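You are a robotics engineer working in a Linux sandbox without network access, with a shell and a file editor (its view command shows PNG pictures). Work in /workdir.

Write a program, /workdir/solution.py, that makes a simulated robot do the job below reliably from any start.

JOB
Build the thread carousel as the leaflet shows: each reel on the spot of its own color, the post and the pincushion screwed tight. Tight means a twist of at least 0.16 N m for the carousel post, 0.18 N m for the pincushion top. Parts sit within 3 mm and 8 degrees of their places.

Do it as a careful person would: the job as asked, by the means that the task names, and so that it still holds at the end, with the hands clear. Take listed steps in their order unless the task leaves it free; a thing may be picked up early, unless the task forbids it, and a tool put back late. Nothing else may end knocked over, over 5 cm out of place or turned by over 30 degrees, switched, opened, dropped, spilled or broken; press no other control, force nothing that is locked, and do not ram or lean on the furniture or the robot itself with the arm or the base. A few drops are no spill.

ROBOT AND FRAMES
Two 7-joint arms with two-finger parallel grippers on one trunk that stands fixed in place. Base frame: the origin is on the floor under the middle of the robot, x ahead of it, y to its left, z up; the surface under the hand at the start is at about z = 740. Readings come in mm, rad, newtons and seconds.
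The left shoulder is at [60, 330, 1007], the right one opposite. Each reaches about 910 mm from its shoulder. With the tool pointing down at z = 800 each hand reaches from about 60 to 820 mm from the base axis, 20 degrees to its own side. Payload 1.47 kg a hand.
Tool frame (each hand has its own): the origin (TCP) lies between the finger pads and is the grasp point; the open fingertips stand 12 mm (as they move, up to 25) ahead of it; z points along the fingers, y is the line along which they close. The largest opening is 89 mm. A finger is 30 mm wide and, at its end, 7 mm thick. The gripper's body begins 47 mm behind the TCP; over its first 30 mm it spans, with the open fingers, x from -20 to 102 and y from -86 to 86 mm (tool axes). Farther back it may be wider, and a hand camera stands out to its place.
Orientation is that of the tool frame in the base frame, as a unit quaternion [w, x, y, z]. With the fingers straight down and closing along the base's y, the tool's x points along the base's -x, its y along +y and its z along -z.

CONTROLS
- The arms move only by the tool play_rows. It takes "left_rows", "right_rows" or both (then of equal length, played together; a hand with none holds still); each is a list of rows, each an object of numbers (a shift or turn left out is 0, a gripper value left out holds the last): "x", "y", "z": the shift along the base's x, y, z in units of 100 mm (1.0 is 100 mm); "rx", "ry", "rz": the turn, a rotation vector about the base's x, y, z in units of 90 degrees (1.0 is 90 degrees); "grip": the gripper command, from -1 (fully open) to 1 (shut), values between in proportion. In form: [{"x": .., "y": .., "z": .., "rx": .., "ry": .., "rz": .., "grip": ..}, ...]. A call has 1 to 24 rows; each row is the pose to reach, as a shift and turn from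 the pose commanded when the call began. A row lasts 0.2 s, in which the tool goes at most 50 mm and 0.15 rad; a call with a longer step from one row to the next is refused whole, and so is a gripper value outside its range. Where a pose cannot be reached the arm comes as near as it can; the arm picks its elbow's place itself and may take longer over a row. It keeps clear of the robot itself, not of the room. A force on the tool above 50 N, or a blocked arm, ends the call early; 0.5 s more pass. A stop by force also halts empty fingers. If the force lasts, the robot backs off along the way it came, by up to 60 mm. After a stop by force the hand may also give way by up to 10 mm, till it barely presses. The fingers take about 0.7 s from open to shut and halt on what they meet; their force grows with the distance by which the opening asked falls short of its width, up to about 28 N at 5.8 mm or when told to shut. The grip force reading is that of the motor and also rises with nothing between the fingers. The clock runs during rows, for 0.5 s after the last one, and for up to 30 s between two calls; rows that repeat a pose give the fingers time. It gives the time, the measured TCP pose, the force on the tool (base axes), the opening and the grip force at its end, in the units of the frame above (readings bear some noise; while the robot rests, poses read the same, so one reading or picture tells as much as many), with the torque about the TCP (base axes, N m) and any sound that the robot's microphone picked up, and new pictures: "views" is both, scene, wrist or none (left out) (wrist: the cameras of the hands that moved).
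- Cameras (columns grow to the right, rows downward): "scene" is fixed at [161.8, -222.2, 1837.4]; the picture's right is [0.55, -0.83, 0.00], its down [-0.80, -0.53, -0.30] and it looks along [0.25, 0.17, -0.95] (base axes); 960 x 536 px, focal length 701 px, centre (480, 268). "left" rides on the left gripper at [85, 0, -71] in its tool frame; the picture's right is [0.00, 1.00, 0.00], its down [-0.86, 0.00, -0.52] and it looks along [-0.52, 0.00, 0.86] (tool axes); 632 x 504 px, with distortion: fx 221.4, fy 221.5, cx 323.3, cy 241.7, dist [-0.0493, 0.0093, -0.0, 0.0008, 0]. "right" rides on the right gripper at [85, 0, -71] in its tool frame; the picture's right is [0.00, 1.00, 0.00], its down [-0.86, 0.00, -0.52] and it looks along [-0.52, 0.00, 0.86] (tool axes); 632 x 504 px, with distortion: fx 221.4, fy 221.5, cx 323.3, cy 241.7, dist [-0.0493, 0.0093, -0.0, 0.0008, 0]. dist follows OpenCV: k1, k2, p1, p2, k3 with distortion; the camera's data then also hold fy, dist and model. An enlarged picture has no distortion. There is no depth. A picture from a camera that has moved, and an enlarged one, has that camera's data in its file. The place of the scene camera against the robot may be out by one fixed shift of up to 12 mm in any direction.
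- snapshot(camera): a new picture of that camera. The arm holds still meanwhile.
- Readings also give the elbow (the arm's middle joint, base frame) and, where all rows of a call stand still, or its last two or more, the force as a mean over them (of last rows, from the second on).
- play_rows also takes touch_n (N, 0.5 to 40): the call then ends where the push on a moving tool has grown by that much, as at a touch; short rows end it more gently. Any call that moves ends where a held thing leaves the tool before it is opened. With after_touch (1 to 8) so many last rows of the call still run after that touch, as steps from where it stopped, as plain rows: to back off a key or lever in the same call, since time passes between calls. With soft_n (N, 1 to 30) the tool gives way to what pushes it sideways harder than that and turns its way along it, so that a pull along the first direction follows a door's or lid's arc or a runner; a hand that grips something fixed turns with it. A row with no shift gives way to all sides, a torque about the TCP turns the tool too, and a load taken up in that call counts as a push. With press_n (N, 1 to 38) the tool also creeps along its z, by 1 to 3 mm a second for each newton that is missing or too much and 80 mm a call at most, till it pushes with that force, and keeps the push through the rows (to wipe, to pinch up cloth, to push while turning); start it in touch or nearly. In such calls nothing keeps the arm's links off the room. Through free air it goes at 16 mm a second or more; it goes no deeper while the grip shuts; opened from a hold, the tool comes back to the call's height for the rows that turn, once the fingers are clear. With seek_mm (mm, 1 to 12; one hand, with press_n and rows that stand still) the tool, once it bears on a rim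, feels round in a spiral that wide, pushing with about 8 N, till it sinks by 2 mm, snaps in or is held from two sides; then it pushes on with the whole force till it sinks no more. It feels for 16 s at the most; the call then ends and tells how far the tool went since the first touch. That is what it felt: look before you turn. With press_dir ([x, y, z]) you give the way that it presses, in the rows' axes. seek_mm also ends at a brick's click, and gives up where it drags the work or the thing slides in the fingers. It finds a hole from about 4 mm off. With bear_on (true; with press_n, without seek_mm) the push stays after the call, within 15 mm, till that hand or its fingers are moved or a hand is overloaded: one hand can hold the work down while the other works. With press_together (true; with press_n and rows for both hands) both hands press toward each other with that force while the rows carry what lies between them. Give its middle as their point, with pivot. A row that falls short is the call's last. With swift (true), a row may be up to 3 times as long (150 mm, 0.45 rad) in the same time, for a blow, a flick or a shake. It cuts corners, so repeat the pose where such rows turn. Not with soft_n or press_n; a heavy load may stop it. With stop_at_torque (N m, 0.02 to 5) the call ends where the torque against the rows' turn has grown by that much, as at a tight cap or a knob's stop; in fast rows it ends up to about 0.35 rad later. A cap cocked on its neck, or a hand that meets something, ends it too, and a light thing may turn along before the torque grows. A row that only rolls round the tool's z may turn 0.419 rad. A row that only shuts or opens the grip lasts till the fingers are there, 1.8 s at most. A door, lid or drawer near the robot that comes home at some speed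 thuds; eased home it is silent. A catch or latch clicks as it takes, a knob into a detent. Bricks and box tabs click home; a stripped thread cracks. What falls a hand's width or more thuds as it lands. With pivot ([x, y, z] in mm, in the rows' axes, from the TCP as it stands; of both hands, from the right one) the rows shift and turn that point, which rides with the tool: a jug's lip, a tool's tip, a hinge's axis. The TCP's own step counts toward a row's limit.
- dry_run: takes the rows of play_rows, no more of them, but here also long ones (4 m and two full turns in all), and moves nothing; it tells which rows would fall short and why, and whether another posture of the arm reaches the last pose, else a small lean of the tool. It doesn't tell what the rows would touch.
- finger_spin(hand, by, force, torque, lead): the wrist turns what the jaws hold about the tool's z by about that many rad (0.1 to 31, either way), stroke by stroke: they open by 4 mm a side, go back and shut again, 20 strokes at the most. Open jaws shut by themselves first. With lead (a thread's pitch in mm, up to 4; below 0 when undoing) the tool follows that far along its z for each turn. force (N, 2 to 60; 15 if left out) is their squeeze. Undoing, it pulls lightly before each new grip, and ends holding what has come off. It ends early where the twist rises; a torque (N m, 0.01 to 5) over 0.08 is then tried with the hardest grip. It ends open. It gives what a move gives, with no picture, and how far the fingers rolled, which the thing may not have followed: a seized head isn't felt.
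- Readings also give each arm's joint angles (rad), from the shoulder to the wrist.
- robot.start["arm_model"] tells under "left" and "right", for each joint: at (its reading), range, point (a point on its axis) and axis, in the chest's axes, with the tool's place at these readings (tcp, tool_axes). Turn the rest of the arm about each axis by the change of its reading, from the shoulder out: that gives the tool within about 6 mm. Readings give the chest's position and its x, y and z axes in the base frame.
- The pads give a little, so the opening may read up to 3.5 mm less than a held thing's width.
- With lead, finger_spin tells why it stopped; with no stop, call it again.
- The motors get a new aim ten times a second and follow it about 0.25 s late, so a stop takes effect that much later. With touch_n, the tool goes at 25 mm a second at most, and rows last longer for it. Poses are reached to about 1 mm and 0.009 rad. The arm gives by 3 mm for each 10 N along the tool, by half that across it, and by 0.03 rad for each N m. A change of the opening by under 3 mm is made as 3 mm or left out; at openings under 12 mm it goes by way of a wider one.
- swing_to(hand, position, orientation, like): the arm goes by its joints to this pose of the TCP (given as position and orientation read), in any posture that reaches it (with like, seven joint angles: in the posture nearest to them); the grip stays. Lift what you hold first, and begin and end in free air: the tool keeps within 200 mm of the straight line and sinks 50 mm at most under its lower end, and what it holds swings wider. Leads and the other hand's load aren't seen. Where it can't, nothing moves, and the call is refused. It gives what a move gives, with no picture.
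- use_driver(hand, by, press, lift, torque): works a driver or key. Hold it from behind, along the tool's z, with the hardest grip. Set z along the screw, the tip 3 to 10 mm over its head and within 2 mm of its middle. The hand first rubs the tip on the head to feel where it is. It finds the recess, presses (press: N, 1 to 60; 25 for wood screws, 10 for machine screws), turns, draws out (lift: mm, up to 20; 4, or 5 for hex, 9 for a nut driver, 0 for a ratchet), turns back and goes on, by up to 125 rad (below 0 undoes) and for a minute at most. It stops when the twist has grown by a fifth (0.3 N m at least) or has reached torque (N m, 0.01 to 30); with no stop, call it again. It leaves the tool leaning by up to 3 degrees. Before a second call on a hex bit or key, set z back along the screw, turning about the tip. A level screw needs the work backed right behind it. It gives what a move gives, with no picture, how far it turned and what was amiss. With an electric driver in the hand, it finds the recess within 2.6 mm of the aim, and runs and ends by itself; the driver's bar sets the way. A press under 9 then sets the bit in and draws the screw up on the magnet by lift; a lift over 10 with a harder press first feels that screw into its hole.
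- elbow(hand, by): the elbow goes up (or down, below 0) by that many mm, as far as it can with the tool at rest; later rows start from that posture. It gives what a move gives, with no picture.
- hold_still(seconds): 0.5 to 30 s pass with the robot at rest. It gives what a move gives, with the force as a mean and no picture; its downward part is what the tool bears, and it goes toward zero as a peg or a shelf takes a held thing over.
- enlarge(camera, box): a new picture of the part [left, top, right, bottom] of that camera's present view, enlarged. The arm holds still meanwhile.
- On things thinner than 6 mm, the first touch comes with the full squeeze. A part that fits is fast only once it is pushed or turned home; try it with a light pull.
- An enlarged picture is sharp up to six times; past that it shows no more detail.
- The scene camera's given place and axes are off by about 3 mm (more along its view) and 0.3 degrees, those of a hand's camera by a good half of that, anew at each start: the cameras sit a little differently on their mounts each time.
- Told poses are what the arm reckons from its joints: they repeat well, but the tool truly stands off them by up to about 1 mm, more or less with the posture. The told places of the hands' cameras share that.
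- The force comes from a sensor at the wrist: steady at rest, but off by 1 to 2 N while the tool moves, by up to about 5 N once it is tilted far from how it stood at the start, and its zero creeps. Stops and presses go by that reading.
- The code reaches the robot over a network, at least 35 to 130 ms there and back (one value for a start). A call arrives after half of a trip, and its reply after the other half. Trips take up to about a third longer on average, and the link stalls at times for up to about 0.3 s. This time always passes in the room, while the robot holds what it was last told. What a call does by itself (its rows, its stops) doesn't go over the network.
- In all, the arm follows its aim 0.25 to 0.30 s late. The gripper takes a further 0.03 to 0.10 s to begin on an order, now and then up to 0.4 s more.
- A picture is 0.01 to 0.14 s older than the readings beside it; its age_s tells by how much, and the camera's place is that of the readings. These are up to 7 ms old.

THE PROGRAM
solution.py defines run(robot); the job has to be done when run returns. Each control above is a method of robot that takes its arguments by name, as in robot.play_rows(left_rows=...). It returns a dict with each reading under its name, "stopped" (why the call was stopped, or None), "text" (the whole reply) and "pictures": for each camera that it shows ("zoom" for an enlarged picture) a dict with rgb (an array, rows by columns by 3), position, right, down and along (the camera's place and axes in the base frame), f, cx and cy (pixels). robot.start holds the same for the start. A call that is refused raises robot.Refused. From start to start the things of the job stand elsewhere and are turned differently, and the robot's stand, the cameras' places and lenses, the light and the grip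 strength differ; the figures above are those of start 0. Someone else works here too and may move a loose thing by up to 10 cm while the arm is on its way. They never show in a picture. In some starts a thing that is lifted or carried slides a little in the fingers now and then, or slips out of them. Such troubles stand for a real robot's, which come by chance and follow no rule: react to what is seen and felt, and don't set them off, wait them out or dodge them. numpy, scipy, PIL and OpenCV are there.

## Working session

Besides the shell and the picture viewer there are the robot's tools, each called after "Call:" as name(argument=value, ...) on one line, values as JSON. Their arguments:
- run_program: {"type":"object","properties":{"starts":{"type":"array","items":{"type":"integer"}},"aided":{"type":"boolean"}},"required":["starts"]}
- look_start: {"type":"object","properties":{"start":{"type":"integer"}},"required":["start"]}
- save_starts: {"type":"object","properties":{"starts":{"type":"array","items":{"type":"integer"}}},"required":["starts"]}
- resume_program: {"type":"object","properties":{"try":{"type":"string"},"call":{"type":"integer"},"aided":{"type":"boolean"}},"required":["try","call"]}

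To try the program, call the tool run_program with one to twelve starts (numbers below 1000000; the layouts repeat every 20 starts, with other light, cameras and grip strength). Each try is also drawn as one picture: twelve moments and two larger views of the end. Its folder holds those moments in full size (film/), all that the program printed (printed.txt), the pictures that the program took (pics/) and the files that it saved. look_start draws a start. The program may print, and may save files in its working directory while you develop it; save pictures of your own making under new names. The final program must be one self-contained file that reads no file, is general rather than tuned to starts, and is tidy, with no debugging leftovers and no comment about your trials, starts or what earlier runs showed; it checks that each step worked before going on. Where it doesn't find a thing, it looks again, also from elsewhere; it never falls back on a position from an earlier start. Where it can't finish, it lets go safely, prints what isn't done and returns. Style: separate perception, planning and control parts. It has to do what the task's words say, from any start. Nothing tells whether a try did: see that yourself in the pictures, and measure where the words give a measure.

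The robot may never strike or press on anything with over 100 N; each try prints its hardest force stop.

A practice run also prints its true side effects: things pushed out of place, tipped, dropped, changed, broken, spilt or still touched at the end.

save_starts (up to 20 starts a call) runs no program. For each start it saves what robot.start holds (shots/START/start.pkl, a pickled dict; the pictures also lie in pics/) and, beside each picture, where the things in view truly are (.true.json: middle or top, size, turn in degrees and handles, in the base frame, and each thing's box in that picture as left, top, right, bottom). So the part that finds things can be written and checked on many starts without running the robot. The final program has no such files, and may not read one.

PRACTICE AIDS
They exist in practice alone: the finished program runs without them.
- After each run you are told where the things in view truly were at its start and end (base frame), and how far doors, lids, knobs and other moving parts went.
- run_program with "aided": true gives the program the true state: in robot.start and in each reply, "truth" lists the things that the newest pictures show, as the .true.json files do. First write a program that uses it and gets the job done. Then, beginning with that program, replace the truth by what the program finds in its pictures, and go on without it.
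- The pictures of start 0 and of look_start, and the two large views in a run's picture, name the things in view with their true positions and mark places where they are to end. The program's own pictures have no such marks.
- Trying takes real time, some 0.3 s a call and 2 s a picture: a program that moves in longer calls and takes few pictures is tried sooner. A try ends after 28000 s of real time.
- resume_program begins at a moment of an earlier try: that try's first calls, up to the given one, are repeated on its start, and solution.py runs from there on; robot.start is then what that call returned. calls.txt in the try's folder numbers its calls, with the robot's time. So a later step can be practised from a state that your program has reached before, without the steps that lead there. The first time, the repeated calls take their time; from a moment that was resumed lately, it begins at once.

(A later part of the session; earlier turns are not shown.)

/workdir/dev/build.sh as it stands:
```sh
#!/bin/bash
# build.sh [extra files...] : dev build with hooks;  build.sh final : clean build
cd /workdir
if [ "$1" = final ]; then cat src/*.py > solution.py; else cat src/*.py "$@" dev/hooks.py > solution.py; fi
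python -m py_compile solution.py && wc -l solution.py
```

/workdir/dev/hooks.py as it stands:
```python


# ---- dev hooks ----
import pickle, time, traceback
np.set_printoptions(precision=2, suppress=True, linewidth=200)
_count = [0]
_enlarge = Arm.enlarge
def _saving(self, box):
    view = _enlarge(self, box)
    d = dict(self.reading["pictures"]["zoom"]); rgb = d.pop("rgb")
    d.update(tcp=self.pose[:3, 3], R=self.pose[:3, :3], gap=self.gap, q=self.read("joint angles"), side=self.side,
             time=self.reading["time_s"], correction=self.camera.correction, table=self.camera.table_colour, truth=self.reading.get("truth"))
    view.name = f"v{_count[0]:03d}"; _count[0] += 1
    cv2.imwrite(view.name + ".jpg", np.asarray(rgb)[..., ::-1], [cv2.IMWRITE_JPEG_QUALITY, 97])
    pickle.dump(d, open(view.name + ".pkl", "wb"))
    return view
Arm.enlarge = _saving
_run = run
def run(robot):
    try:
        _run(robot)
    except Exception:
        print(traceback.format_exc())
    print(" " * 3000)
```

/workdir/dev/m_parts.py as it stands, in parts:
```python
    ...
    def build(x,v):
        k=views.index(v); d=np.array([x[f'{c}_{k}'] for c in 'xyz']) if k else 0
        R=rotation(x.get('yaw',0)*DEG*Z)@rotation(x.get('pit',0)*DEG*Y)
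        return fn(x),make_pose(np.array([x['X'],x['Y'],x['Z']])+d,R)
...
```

Call:
run_program(starts=[3,8,11,5,12,13,14,15,16,17], aided=true)

```text
start 3: the program ran to its end; ended at 31 s after 28 calls; force stops 0; side effects: none; picture: runs/008_start3/film.png
truly, at the start (base frame, mm): quilting thread reel middle [337.0, 291.0, 763.0], turned 107.0 degrees; quilting thread reel middle [605.0, 165.0, 763.0], turned -149.0 degrees; quilting thread reel middle [458.0, 282.0, 763.0], turned 137.0 degrees; quilting thread reel middle [284.0, 179.0, 763.0], turned -78.0 degrees; quilting thread reel middle [358.0, -251.0, 763.0], turned 179.0 degrees; quilting thread reel middle [271.0, 111.0, 763.0], turned -179.0 degrees; quilting thread reel middle [532.0, 206.0, 763.0], turned 144.0 degrees; quilting thread reel middle [618.0, -62.0, 763.0], turned -177.0 degrees; upper tier middle [467.0, -320.0, 751.0], turned -83.0 degrees; brass thimble middle [237.0, 4.0, 751.0], turned 86.0 degrees; wound bobbin middle [397.0, -494.0, 746.0], turned -116.0 degrees; wound bobbin middle [410.0, -566.0, 746.0], turned 20.0 degrees; brass thimble middle [405.0, -452.0, 751.0], turned 82.0 degrees; wound bobbin middle [303.0, -279.0, 746.0], turned 82.0 degrees; wound bobbin middle [264.0, -232.0, 746.0], turned -139.0 degrees; ribbon roll middle [272.0, -441.0, 750.0], turned 42.0 degrees
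truly, at the end (base frame, mm): quilting thread reel middle [337.0, 291.0, 763.0], turned 107.0 degrees; quilting thread reel middle [605.0, 165.0, 763.0], turned -149.0 degrees; quilting thread reel middle [458.0, 282.0, 763.0], turned 137.0 degrees; quilting thread reel middle [284.0, 179.0, 763.0], turned -78.0 degrees; quilting thread reel middle [358.0, -251.0, 763.0], turned 179.0 degrees; quilting thread reel middle [271.0, 111.0, 763.0], turned -179.0 degrees; quilting thread reel middle [532.0, 206.0, 763.0], turned 144.0 degrees; quilting thread reel middle [618.0, -62.0, 763.0], turned -177.0 degrees; upper tier middle [467.0, -320.0, 751.0], turned -83.0 degrees; brass thimble middle [237.0, 4.0, 751.0], turned 86.0 degrees; wound bobbin middle [397.0, -494.0, 746.0], turned -116.0 degrees; wound bobbin middle [410.0, -566.0, 746.0], turned 20.0 degrees; brass thimble middle [405.0, -452.0, 751.0], turned 82.0 degrees; wound bobbin middle [303.0, -279.0, 746.0], turned 82.0 degrees; wound bobbin middle [264.0, -232.0, 746.0], turned -139.0 degrees; ribbon roll middle [272.0, -441.0, 750.0], turned 42.0 degrees

start 8: the program ran to its end; ended at 31 s after 28 calls; force stops 0; side effects: none; picture: runs/008_start8/film.png
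truly, at the start (base frame, mm): quilting thread reel middle [238.0, 204.0, 763.0], turned 122.0 degrees; quilting thread reel middle [512.0, 202.0, 763.0], turned -24.0 degrees; quilting thread reel middle [392.0, 269.0, 763.0], turned 148.0 degrees; quilting thread reel middle [451.0, 111.0, 763.0], turned -134.0 degrees; quilting thread reel middle [601.0, -10.0, 763.0], turned 179.0 degrees; quilting thread reel middle [500.0, 283.0, 763.0], turned 176.0 degrees; quilting thread reel middle [409.0, 339.0, 763.0], turned 119.0 degrees; quilting thread reel middle [267.0, 366.0, 763.0], turned -45.0 degrees; upper tier middle [478.0, -249.0, 751.0], turned 112.0 degrees; brass thimble middle [353.0, 111.0, 751.0], turned 98.0 degrees; wound bobbin middle [256.0, -299.0, 746.0], turned -77.0 degrees; wound bobbin middle [264.0, -226.0, 746.0], turned 36.0 degrees; brass thimble middle [281.0, 56.0, 751.0], turned -81.0 degrees; wound bobbin middle [590.0, -161.0, 746.0], turned -169.0 degrees; wound bobbin middle [345.0, -384.0, 746.0], turned 68.0 degrees; ribbon roll middle [508.0, -394.0, 750.0], turned -117.0 degrees
truly, at the end (base frame, mm): quilting thread reel middle [238.0, 204.0, 763.0], turned 122.0 degrees; quilting thread reel middle [512.0, 202.0, 763.0], turned -24.0 degrees; quilting thread reel middle [392.0, 269.0, 763.0], turned 148.0 degrees; quilting thread reel middle [451.0, 111.0, 763.0], turned -134.0 degrees; quilting thread reel middle [601.0, -10.0, 763.0], turned 179.0 degrees; quilting thread reel middle [500.0, 283.0, 763.0], turned 176.0 degrees; quilting thread reel middle [409.0, 339.0, 763.0], turned 119.0 degrees; quilting thread reel middle [267.0, 366.0, 763.0], turned -45.0 degrees; upper tier middle [478.0, -249.0, 751.0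], turned 112.0 degrees; brass thimble middle [353.0, 111.0, 751.0], turned 98.0 degrees; wound bobbin middle [256.0, -299.0, 746.0], turned -77.0 degrees; wound bobbin middle [264.0, -226.0, 746.0], turned 36.0 degrees; brass thimble middle [281.0, 56.0, 751.0], turned -81.0 degrees; wound bobbin middle [590.0, -161.0, 746.0], turned -169.0 degrees; wound bobbin middle [345.0, -384.0, 746.0], turned 68.0 degrees; ribbon roll middle [508.0, -394.0, 750.0], turned -117.0 degrees

start 11: the program ran to its end; ended at 33 s after 28 calls; force stops 0; side effects: none; picture: runs/008_start11/film.png
truly, at the start (base frame, mm): quilting thread reel middle [475.0, 156.0, 763.0], turned -74.0 degrees; quilting thread reel middle [510.0, 101.0, 763.0], turned 3.0 degrees; quilting thread reel middle [593.0, 184.0, 763.0], turned -7.0 degrees; quilting thread reel middle [343.0, 182.0, 763.0], turned -100.0 degrees; quilting thread reel middle [304.0, 309.0, 763.0], turned -16.0 degrees; quilting thread reel middle [716.0, 135.0, 763.0], turned 157.0 degrees; quilting thread reel middle [480.0, 410.0, 763.0], turned -104.0 degrees; quilting thread reel middle [368.0, 101.0, 763.0], turned -101.0 degrees; upper tier middle [564.0, -309.0, 751.0], turned 12.0 degrees; brass thimble middle [407.0, -207.0, 751.0], turned -154.0 degrees; wound bobbin middle [309.0, 46.0, 746.0], turned -41.0 degrees; wound bobbin middle [331.0, -190.0, 746.0], turned 135.0 degrees; brass thimble middle [373.0, -419.0, 751.0], turned -19.0 degrees; wound bobbin middle [313.0, -137.0, 746.0], turned -2.0 degrees; wound bobbin middle [330.0, -439.0, 746.0], turned -2.0 degrees; ribbon roll middle [358.0, -316.0, 750.0], turned 138.0 degrees
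truly, at the end (base frame, mm): quilting thread reel middle [475.0, 156.0, 763.0], turned -74.0 degrees; quilting thread reel middle [510.0, 101.0, 763.0], turned 3.0 degrees; quilting thread reel middle [593.0, 184.0, 763.0], turned -7.0 degrees; quilting thread reel middle [343.0, 182.0, 763.0], turned -100.0 degrees; quilting thread reel middle [304.0, 309.0, 763.0], turned -16.0 degrees; quilting thread reel middle [716.0, 135.0, 763.0], turned 157.0 degrees; quilting thread reel middle [480.0, 410.0, 763.0], turned -104.0 degrees; quilting thread reel middle [368.0, 101.0, 763.0], turned -101.0 degrees; upper tier middle [564.0, -309.0, 751.0], turned 12.0 degrees; brass thimble middle [407.0, -207.0, 751.0], turned -154.0 degrees; wound bobbin middle [309.0, 46.0, 746.0], turned -41.0 degrees; wound bobbin middle [331.0, -190.0, 746.0], turned 135.0 degrees; brass thimble middle [373.0, -419.0, 751.0], turned -19.0 degrees; wound bobbin middle [313.0, -137.0, 746.0], turned -2.0 degrees; wound bobbin middle [330.0, -439.0, 746.0], turned -2.0 degrees; ribbon roll middle [358.0, -316.0, 750.0], turned 138.0 degrees

start 5: the program ran to its end; ended at 30 s after 28 calls; force stops 0; side effects: none; picture: runs/008_start5/film.png
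truly, at the start (base frame, mm): quilting thread reel middle [602.0, 272.0, 763.0], turned -132.0 degrees; quilting thread reel middle [543.0, 122.0, 763.0], turned -69.0 degrees; quilting thread reel middle [263.0, 258.0, 763.0], turned -85.0 degrees; quilting thread reel middle [340.0, 129.0, 763.0], turned -130.0 degrees; quilting thread reel middle [606.0, 74.0, 763.0], turned 101.0 degrees; quilting thread reel middle [350.0, 281.0, 763.0], turned -60.0 degrees; quilting thread reel middle [251.0, 148.0, 763.0], turned 88.0 degrees; quilting thread reel middle [567.0, -2.0, 763.0], turned 167.0 degrees; upper tier middle [559.0, -484.0, 751.0], turned 34.0 degrees; brass thimble middle [402.0, 114.0, 751.0], turned -81.0 degrees; wound bobbin middle [242.0, -99.0, 746.0], turned -2.0 degrees; wound bobbin middle [531.0, -209.0, 746.0], turned 74.0 degrees; brass thimble middle [278.0, -141.0, 751.0], turned 140.0 degrees; wound bobbin middle [240.0, -471.0, 746.0], turned 20.0 degrees; wound bobbin middle [261.0, -296.0, 746.0], turned 5.0 degrees; ribbon roll middle [336.0, -204.0, 750.0], turned 80.0 degrees
truly, at the end (base frame, mm): quilting thread reel middle [602.0, 272.0, 763.0], turned -132.0 degrees; quilting thread reel middle [543.0, 122.0, 763.0], turned -69.0 degrees; quilting thread reel middle [263.0, 258.0, 763.0], turned -85.0 degrees; quilting thread reel middle [340.0, 129.0, 763.0], turned -130.0 degrees; quilting thread reel middle [606.0, 74.0, 763.0], turned 101.0 degrees; quilting thread reel middle [350.0, 281.0, 763.0], turned -60.0 degrees; quilting thread reel middle [251.0, 148.0, 763.0], turned 88.0 degrees; quilting thread reel middle [567.0, -2.0, 763.0], turned 167.0 degrees; upper tier middle [559.0, -484.0, 751.0], turned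 34.0 degrees; brass thimble middle [402.0, 114.0, 751.0], turned -81.0 degrees; wound bobbin middle [242.0, -99.0, 746.0], turned -2.0 degrees; wound bobbin middle [531.0, -209.0, 746.0], turned 74.0 degrees; brass thimble middle [278.0, -141.0, 751.0], turned 140.0 degrees; wound bobbin middle [240.0, -471.0, 746.0], turned 20.0 degrees; wound bobbin middle [261.0, -296.0, 746.0], turned 5.0 degrees; ribbon roll middle [336.0, -204.0, 750.0], turned 80.0 degrees

start 12: the program ran to its end; ended at 27 s after 28 calls; force stops 0; side effects: none; picture: runs/008_start12/film.png
truly, at the start (base frame, mm): quilting thread reel middle [344.0, 236.0, 763.0], turned 123.0 degrees; quilting thread reel middle [269.0, 12.0, 763.0], turned -158.0 degrees; quilting thread reel middle [275.0, 228.0, 763.0], turned -149.0 degrees; quilting thread reel middle [506.0, 329.0, 763.0], turned -176.0 degrees; quilting thread reel middle [596.0, 85.0, 763.0], turned -93.0 degrees; quilting thread reel middle [537.0, 399.0, 763.0], turned -125.0 degrees; quilting thread reel middle [505.0, 484.0, 763.0], turned 52.0 degrees; quilting thread reel middle [359.0, 350.0, 763.0], turned -150.0 degrees; upper tier middle [487.0, -240.0, 751.0], turned -92.0 degrees; brass thimble middle [311.0, -127.0, 751.0], turned 25.0 degrees; wound bobbin middle [667.0, -168.0, 746.0], turned -72.0 degrees; wound bobbin middle [245.0, -85.0, 746.0], turned 116.0 degrees; brass thimble middle [316.0, -383.0, 751.0], turned -147.0 degrees; wound bobbin middle [267.0, -426.0, 746.0], turned -164.0 degrees; wound bobbin middle [243.0, -261.0, 746.0], turned -54.0 degrees; ribbon roll middle [307.0, -310.0, 750.0], turned 29.0 degrees
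truly, at the end (base frame, mm): quilting thread reel middle [344.0, 236.0, 763.0], turned 123.0 degrees; quilting thread reel middle [269.0, 12.0, 763.0], turned -158.0 degrees; quilting thread reel middle [275.0, 228.0, 763.0], turned -149.0 degrees; quilting thread reel middle [506.0, 329.0, 763.0], turned -176.0 degrees; quilting thread reel middle [596.0, 85.0, 763.0], turned -93.0 degrees; quilting thread reel middle [537.0, 399.0, 763.0], turned -125.0 degrees; quilting thread reel middle [505.0, 484.0, 763.0], turned 52.0 degrees; quilting thread reel middle [359.0, 350.0, 763.0], turned -150.0 degrees; upper tier middle [487.0, -240.0, 751.0], turned -92.0 degrees; brass thimble middle [311.0, -127.0, 751.0], turned 25.0 degrees; wound bobbin middle [667.0, -168.0, 746.0], turned -72.0 degrees; wound bobbin middle [245.0, -85.0, 746.0], turned 116.0 degrees; brass thimble middle [316.0, -383.0, 751.0], turned -147.0 degrees; wound bobbin middle [267.0, -426.0, 746.0], turned -164.0 degrees; wound bobbin middle [243.0, -261.0, 746.0], turned -54.0 degrees; ribbon roll middle [307.0, -310.0, 750.0], turned 29.0 degrees

start 13: the program ran to its end; ended at 26 s after 28 calls; force stops 0; side effects: none; picture: runs/008_start13/film.png
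truly, at the start (base frame, mm): quilting thread reel middle [323.0, 255.0, 763.0], turned -90.0 degrees; quilting thread reel middle [358.0, 305.0, 763.0], turned -171.0 degrees; quilting thread reel middle [482.0, 312.0, 763.0], turned 110.0 degrees; quilting thread reel middle [432.0, 497.0, 763.0], turned 60.0 degrees; quilting thread reel middle [358.0, 200.0, 763.0], turned -90.0 degrees; quilting thread reel middle [679.0, 155.0, 763.0], turned -148.0 degrees; quilting thread reel middle [386.0, 406.0, 763.0], turned 80.0 degrees; quilting thread reel middle [518.0, 197.0, 763.0], turned 13.0 degrees; upper tier middle [519.0, -135.0, 751.0], turned 93.0 degrees; brass thimble middle [282.0, -166.0, 751.0], turned -103.0 degrees; wound bobbin middle [317.0, -103.0, 746.0], turned -69.0 degrees; wound bobbin middle [313.0, 70.0, 746.0], turned 100.0 degrees; brass thimble middle [730.0, -252.0, 751.0], turned -60.0 degrees; wound bobbin middle [414.0, -174.0, 746.0], turned -173.0 degrees; wound bobbin middle [411.0, -115.0, 746.0], turned -26.0 degrees; ribbon roll middle [388.0, -235.0, 750.0], turned 5.0 degrees
truly, at the end (base frame, mm): quilting thread reel middle [323.0, 255.0, 763.0], turned -90.0 degrees; quilting thread reel middle [358.0, 305.0, 763.0], turned -171.0 degrees; quilting thread reel middle [482.0, 312.0, 763.0], turned 110.0 degrees; quilting thread reel middle [432.0, 497.0, 763.0], turned 60.0 degrees; quilting thread reel middle [358.0, 200.0, 763.0], turned -90.0 degrees; quilting thread reel middle [679.0, 155.0, 763.0], turned -148.0 degrees; quilting thread reel middle [386.0, 406.0, 763.0], turned 80.0 degrees; quilting thread reel middle [518.0, 197.0, 763.0], turned 13.0 degrees; upper tier middle [519.0, -135.0, 751.0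], turned 93.0 degrees; brass thimble middle [282.0, -166.0, 751.0], turned -103.0 degrees; wound bobbin middle [317.0, -103.0, 746.0], turned -69.0 degrees; wound bobbin middle [313.0, 70.0, 746.0], turned 100.0 degrees; brass thimble middle [730.0, -252.0, 751.0], turned -60.0 degrees; wound bobbin middle [414.0, -174.0, 746.0], turned -173.0 degrees; wound bobbin middle [411.0, -115.0, 746.0], turned -26.0 degrees; ribbon roll middle [388.0, -235.0, 750.0], turned 5.0 degrees

start 14: the program ran to its end; ended at 28 s after 28 calls; force stops 0; side effects: none; picture: runs/008_start14/film.png
truly, at the start (base frame, mm): quilting thread reel middle [529.0, 232.0, 763.0], turned -51.0 degrees; quilting thread reel middle [487.0, 296.0, 763.0], turned -3.0 degrees; quilting thread reel middle [405.0, 258.0, 763.0], turned 26.0 degrees; quilting thread reel middle [392.0, 178.0, 763.0], turned 80.0 degrees; quilting thread reel middle [354.0, -141.0, 763.0], turned 154.0 degrees; quilting thread reel middle [589.0, 310.0, 763.0], turned 61.0 degrees; quilting thread reel middle [694.0, 151.0, 763.0], turned -98.0 degrees; quilting thread reel middle [683.0, 223.0, 763.0], turned 21.0 degrees; upper tier middle [595.0, -276.0, 751.0], turned -91.0 degrees; brass thimble middle [386.0, 23.0, 751.0], turned 137.0 degrees; wound bobbin middle [699.0, -12.0, 746.0], turned -108.0 degrees; wound bobbin middle [388.0, -429.0, 746.0], turned -104.0 degrees; brass thimble middle [389.0, -380.0, 751.0], turned -76.0 degrees; wound bobbin middle [443.0, -226.0, 746.0], turned 73.0 degrees; wound bobbin middle [703.0, -187.0, 746.0], turned 140.0 degrees; ribbon roll middle [479.0, -521.0, 750.0], turned 70.0 degrees
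truly, at the end (base frame, mm): quilting thread reel middle [529.0, 232.0, 763.0], turned -51.0 degrees; quilting thread reel middle [487.0, 296.0, 763.0], turned -3.0 degrees; quilting thread reel middle [405.0, 258.0, 763.0], turned 26.0 degrees; quilting thread reel middle [392.0, 178.0, 763.0], turned 80.0 degrees; quilting thread reel middle [354.0, -141.0, 763.0], turned 154.0 degrees; quilting thread reel middle [589.0, 310.0, 763.0], turned 61.0 degrees; quilting thread reel middle [694.0, 151.0, 763.0], turned -98.0 degrees; quilting thread reel middle [683.0, 223.0, 763.0], turned 21.0 degrees; upper tier middle [595.0, -276.0, 751.0], turned -91.0 degrees; brass thimble middle [386.0, 23.0, 751.0], turned 137.0 degrees; wound bobbin middle [699.0, -12.0, 746.0], turned -108.0 degrees; wound bobbin middle [388.0, -429.0, 746.0], turned -104.0 degrees; brass thimble middle [389.0, -380.0, 751.0], turned -76.0 degrees; wound bobbin middle [443.0, -226.0, 746.0], turned 73.0 degrees; wound bobbin middle [703.0, -187.0, 746.0], turned 140.0 degrees; ribbon roll middle [479.0, -521.0, 750.0], turned 70.0 degrees

start 15: the program ran to its end; ended at 25 s after 28 calls; force stops 0; side effects: none; picture: runs/008_start15/film.png
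truly, at the start (base frame, mm): quilting thread reel middle [483.0, 378.0, 763.0], turned -4.0 degrees; quilting thread reel middle [297.0, 417.0, 763.0], turned 55.0 degrees; quilting thread reel middle [421.0, 437.0, 763.0], turned 163.0 degrees; quilting thread reel middle [498.0, 482.0, 763.0], turned 75.0 degrees; quilting thread reel middle [457.0, 301.0, 763.0], turned -7.0 degrees; quilting thread reel middle [335.0, 535.0, 763.0], turned 80.0 degrees; quilting thread reel middle [376.0, -56.0, 763.0], turned 140.0 degrees; quilting thread reel middle [669.0, 469.0, 763.0], turned -152.0 degrees; upper tier middle [498.0, -135.0, 751.0], turned -92.0 degrees; brass thimble middle [300.0, -91.0, 751.0], turned 62.0 degrees; wound bobbin middle [284.0, -333.0, 746.0], turned 152.0 degrees; wound bobbin middle [246.0, -178.0, 746.0], turned -143.0 degrees; brass thimble middle [241.0, 59.0, 751.0], turned 4.0 degrees; wound bobbin middle [341.0, 244.0, 746.0], turned -95.0 degrees; wound bobbin middle [682.0, -243.0, 746.0], turned 131.0 degrees; ribbon roll middle [499.0, -373.0, 750.0], turned -23.0 degrees
truly, at the end (base frame, mm): quilting thread reel middle [483.0, 378.0, 763.0], turned -4.0 degrees; quilting thread reel middle [297.0, 417.0, 763.0], turned 55.0 degrees; quilting thread reel middle [421.0, 437.0, 763.0], turned 163.0 degrees; quilting thread reel middle [498.0, 482.0, 763.0], turned 75.0 degrees; quilting thread reel middle [457.0, 301.0, 763.0], turned -7.0 degrees; quilting thread reel middle [335.0, 535.0, 763.0], turned 80.0 degrees; quilting thread reel middle [376.0, -56.0, 763.0], turned 140.0 degrees; quilting thread reel middle [669.0, 469.0, 763.0], turned -152.0 degrees; upper tier middle [498.0, -135.0, 751.0], turned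 -92.0 degrees; brass thimble middle [300.0, -91.0, 751.0], turned 62.0 degrees; wound bobbin middle [284.0, -333.0, 746.0], turned 152.0 degrees; wound bobbin middle [246.0, -178.0, 746.0], turned -143.0 degrees; brass thimble middle [241.0, 59.0, 751.0], turned 4.0 degrees; wound bobbin middle [341.0, 244.0, 746.0], turned -95.0 degrees; wound bobbin middle [682.0, -243.0, 746.0], turned 131.0 degrees; ribbon roll middle [499.0, -373.0, 750.0], turned -23.0 degrees

start 16: the program ran to its end; ended at 26 s after 28 calls; force stops 0; side effects: none; picture: runs/008_start16/film.png
truly, at the start (base frame, mm): quilting thread reel middle [455.0, 270.0, 763.0], turned -127.0 degrees; quilting thread reel middle [246.0, 363.0, 763.0], turned -92.0 degrees; quilting thread reel middle [460.0, 465.0, 763.0], turned 97.0 degrees; quilting thread reel middle [241.0, 503.0, 763.0], turned -141.0 degrees; quilting thread reel middle [588.0, 387.0, 763.0], turned -88.0 degrees; quilting thread reel middle [340.0, 274.0, 763.0], turned -18.0 degrees; quilting thread reel middle [481.0, 394.0, 763.0], turned -7.0 degrees; quilting thread reel middle [383.0, 402.0, 763.0], turned -5.0 degrees; upper tier middle [482.0, -168.0, 751.0], turned 110.0 degrees; brass thimble middle [507.0, -52.0, 751.0], turned 6.0 degrees; wound bobbin middle [429.0, -58.0, 746.0], turned 164.0 degrees; wound bobbin middle [269.0, -27.0, 746.0], turned 14.0 degrees; brass thimble middle [328.0, -274.0, 751.0], turned 73.0 degrees; wound bobbin middle [588.0, -69.0, 746.0], turned -44.0 degrees; wound bobbin middle [637.0, -199.0, 746.0], turned 121.0 degrees; ribbon roll middle [306.0, -348.0, 750.0], turned 82.0 degrees
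truly, at the end (base frame, mm): quilting thread reel middle [455.0, 270.0, 763.0], turned -127.0 degrees; quilting thread reel middle [246.0, 363.0, 763.0], turned -92.0 degrees; quilting thread reel middle [460.0, 465.0, 763.0], turned 97.0 degrees; quilting thread reel middle [241.0, 503.0, 763.0], turned -141.0 degrees; quilting thread reel middle [588.0, 387.0, 763.0], turned -88.0 degrees; quilting thread reel middle [340.0, 274.0, 763.0], turned -18.0 degrees; quilting thread reel middle [481.0, 394.0, 763.0], turned -7.0 degrees; quilting thread reel middle [383.0, 402.0, 763.0], turned -5.0 degrees; upper tier middle [482.0, -168.0, 751.0], turned 110.0 degrees; brass thimble middle [507.0, -52.0, 751.0], turned 6.0 degrees; wound bobbin middle [429.0, -58.0, 746.0], turned 164.0 degrees; wound bobbin middle [269.0, -27.0, 746.0], turned 14.0 degrees; brass thimble middle [328.0, -274.0, 751.0], turned 73.0 degrees; wound bobbin middle [588.0, -69.0, 746.0], turned -44.0 degrees; wound bobbin middle [637.0, -199.0, 746.0], turned 121.0 degrees; ribbon roll middle [306.0, -348.0, 750.0], turned 82.0 degrees

start 17: the program ran to its end; ended at 29 s after 28 calls; force stops 0; side effects: none; picture: runs/008_start17/film.png
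truly, at the start (base frame, mm): quilting thread reel middle [577.0, 159.0, 763.0], turned 46.0 degrees; quilting thread reel middle [386.0, 393.0, 763.0], turned -63.0 degrees; quilting thread reel middle [424.0, 211.0, 763.0], turned 133.0 degrees; quilting thread reel middle [481.0, 374.0, 763.0], turned -128.0 degrees; quilting thread reel middle [553.0, 334.0, 763.0], turned -119.0 degrees; quilting thread reel middle [324.0, 50.0, 763.0], turned -93.0 degrees; quilting thread reel middle [500.0, 194.0, 763.0], turned 149.0 degrees; quilting thread reel middle [413.0, 297.0, 763.0], turned -2.0 degrees; upper tier middle [625.0, -274.0, 751.0], turned -14.0 degrees; brass thimble middle [446.0, -214.0, 751.0], turned 49.0 degrees; wound bobbin middle [390.0, 2.0, 746.0], turned 169.0 degrees; wound bobbin middle [324.0, -217.0, 746.0], turned 7.0 degrees; brass thimble middle [627.0, -154.0, 751.0], turned 63.0 degrees; wound bobbin middle [363.0, -186.0, 746.0], turned -89.0 degrees; wound bobbin middle [348.0, -13.0, 746.0], turned -13.0 degrees; ribbon roll middle [370.0, -363.0, 750.0], turned 163.0 degrees
truly, at the end (base frame, mm): quilting thread reel middle [577.0, 159.0, 763.0], turned 46.0 degrees; quilting thread reel middle [386.0, 393.0, 763.0], turned -63.0 degrees; quilting thread reel middle [424.0, 211.0, 763.0], turned 133.0 degrees; quilting thread reel middle [481.0, 374.0, 763.0], turned -128.0 degrees; quilting thread reel middle [553.0, 334.0, 763.0], turned -119.0 degrees; quilting thread reel middle [324.0, 50.0, 763.0], turned -93.0 degrees; quilting thread reel middle [500.0, 194.0, 763.0], turned 149.0 degrees; quilting thread reel middle [413.0, 297.0, 763.0], turned -2.0 degrees; upper tier middle [625.0, -274.0, 751.0], turned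 -14.0 degrees; brass thimble middle [446.0, -214.0, 751.0], turned 49.0 degrees; wound bobbin middle [390.0, 2.0, 746.0], turned 169.0 degrees; wound bobbin middle [324.0, -217.0, 746.0], turned 7.0 degrees; brass thimble middle [627.0, -154.0, 751.0], turned 63.0 degrees; wound bobbin middle [363.0, -186.0, 746.0], turned -89.0 degrees; wound bobbin middle [348.0, -13.0, 746.0], turned -13.0 degrees; ribbon roll middle [370.0, -363.0, 750.0], turned 163.0 degrees
```

```bash
cd /workdir && for s in 3 8; do cut -c1-170 runs/008_start$s/printed.txt | head -10; done; ls runs/008_start3 | head -8
```

```text
left 2.1 [338.6, 480.2, 999.2] [-0.457, -0.55, -0.03, 2.452, -0.017, 1.239, -2.044] [-0.49180917598869855, 0.0, 0.0, 2.0, 0.0, 1.2, -2.0626055027835952] None
right 7.9 [340.6, -480.2, 999.8] [-0.442, -0.545, -0.044, 2.445, -0.019, 1.241, -2.042] [-0.49180917598869855, 0.0, 0.0, 2.0, 0.0, 1.2, -2.0626055027835952] None
[441.6, 479.1, 1000.8] [-0.398, -0.22, 0.026, 2.175, 0.002, 1.187, -1.944] -1.9407719498406824
[479.7, 270.5, 999.8] [-0.18, -0.182, 0.297, 2.133, 0.061, 1.182, -1.482] -1.4335536802405153
[479.9, 60.4, 999.5] [0.047, 0.087, 0.545, 1.857, -0.047, 1.206, -0.967] -1.002734051357109
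[479.9, -29.5, 1000.5] [0.157, 0.316, 0.651, 1.614, -0.197, 1.276, -0.731] -0.8642174229060364
[439.7, -479.5, 1000.3] [-0.384, -0.225, 0.012, 2.183, -0.005, 1.185, -1.946] -1.9447135883309736
[479.3, -269.3, 1000.1] [-0.164, -0.178, 0.29, 2.128, 0.049, 1.189, -1.471] -1.4261722121821916
[479.6, -61.0, 1000.3] [0.059, 0.091, 0.532, 1.852, -0.051, 1.216, -0.963] -1.0008316813100233
[479.6, 30.5, 1000.2] [0.162, 0.325, 0.651, 1.602, -0.204, 1.288, -0.726] -0.8614728041154791
left 2.8 [341.0, 479.6, 999.9] [-0.454, -0.545, -0.028, 2.447, -0.019, 1.237, -2.046] [-0.49180917598869855, 0.0, 0.0, 2.0, 0.0, 1.2, -2.0626055027835952] None
right 6.6 [340.0, -480.2, 999.9] [-0.457, -0.545, -0.03, 2.447, -0.012, 1.241, -2.047] [-0.49180917598869855, 0.0, 0.0, 2.0, 0.0, 1.2, -2.0626055027835952] None
[438.5, 481.4, 1000.1] [-0.4, -0.225, 0.017, 2.182, 0.007, 1.189, -1.957] -1.9532260074758265
[480.1, 268.6, 999.9] [-0.176, -0.178, 0.3, 2.128, 0.058, 1.187, -1.473] -1.4265366487584648
[480.1, 59.7, 1000.0] [0.051, 0.091, 0.541, 1.852, -0.047, 1.211, -0.963] -0.9996430894884005
[479.7, -30.3, 999.6] [0.15, 0.319, 0.663, 1.614, -0.209, 1.278, -0.719] -0.8575655733619012
[440.7, -479.3, 1000.1] [-0.4, -0.225, 0.024, 2.183, 0.003, 1.18, -1.955] -1.9511569818045391
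[479.5, -269.5, 1000.2] [-0.182, -0.182, 0.305, 2.129, 0.052, 1.185, -1.475] -1.4273554375690714
[479.8, -59.6, 1000.1] [0.047, 0.094, 0.55, 1.848, -0.058, 1.216, -0.96] -0.9992075951217503
[480.2, 29.8, 1000.2] [0.155, 0.325, 0.658, 1.604, -0.206, 1.286, -0.728] -0.8646149099582177
calls.txt
film
film.png
pics
printed.txt
solution.py
v000.jpg
v000.pkl
```

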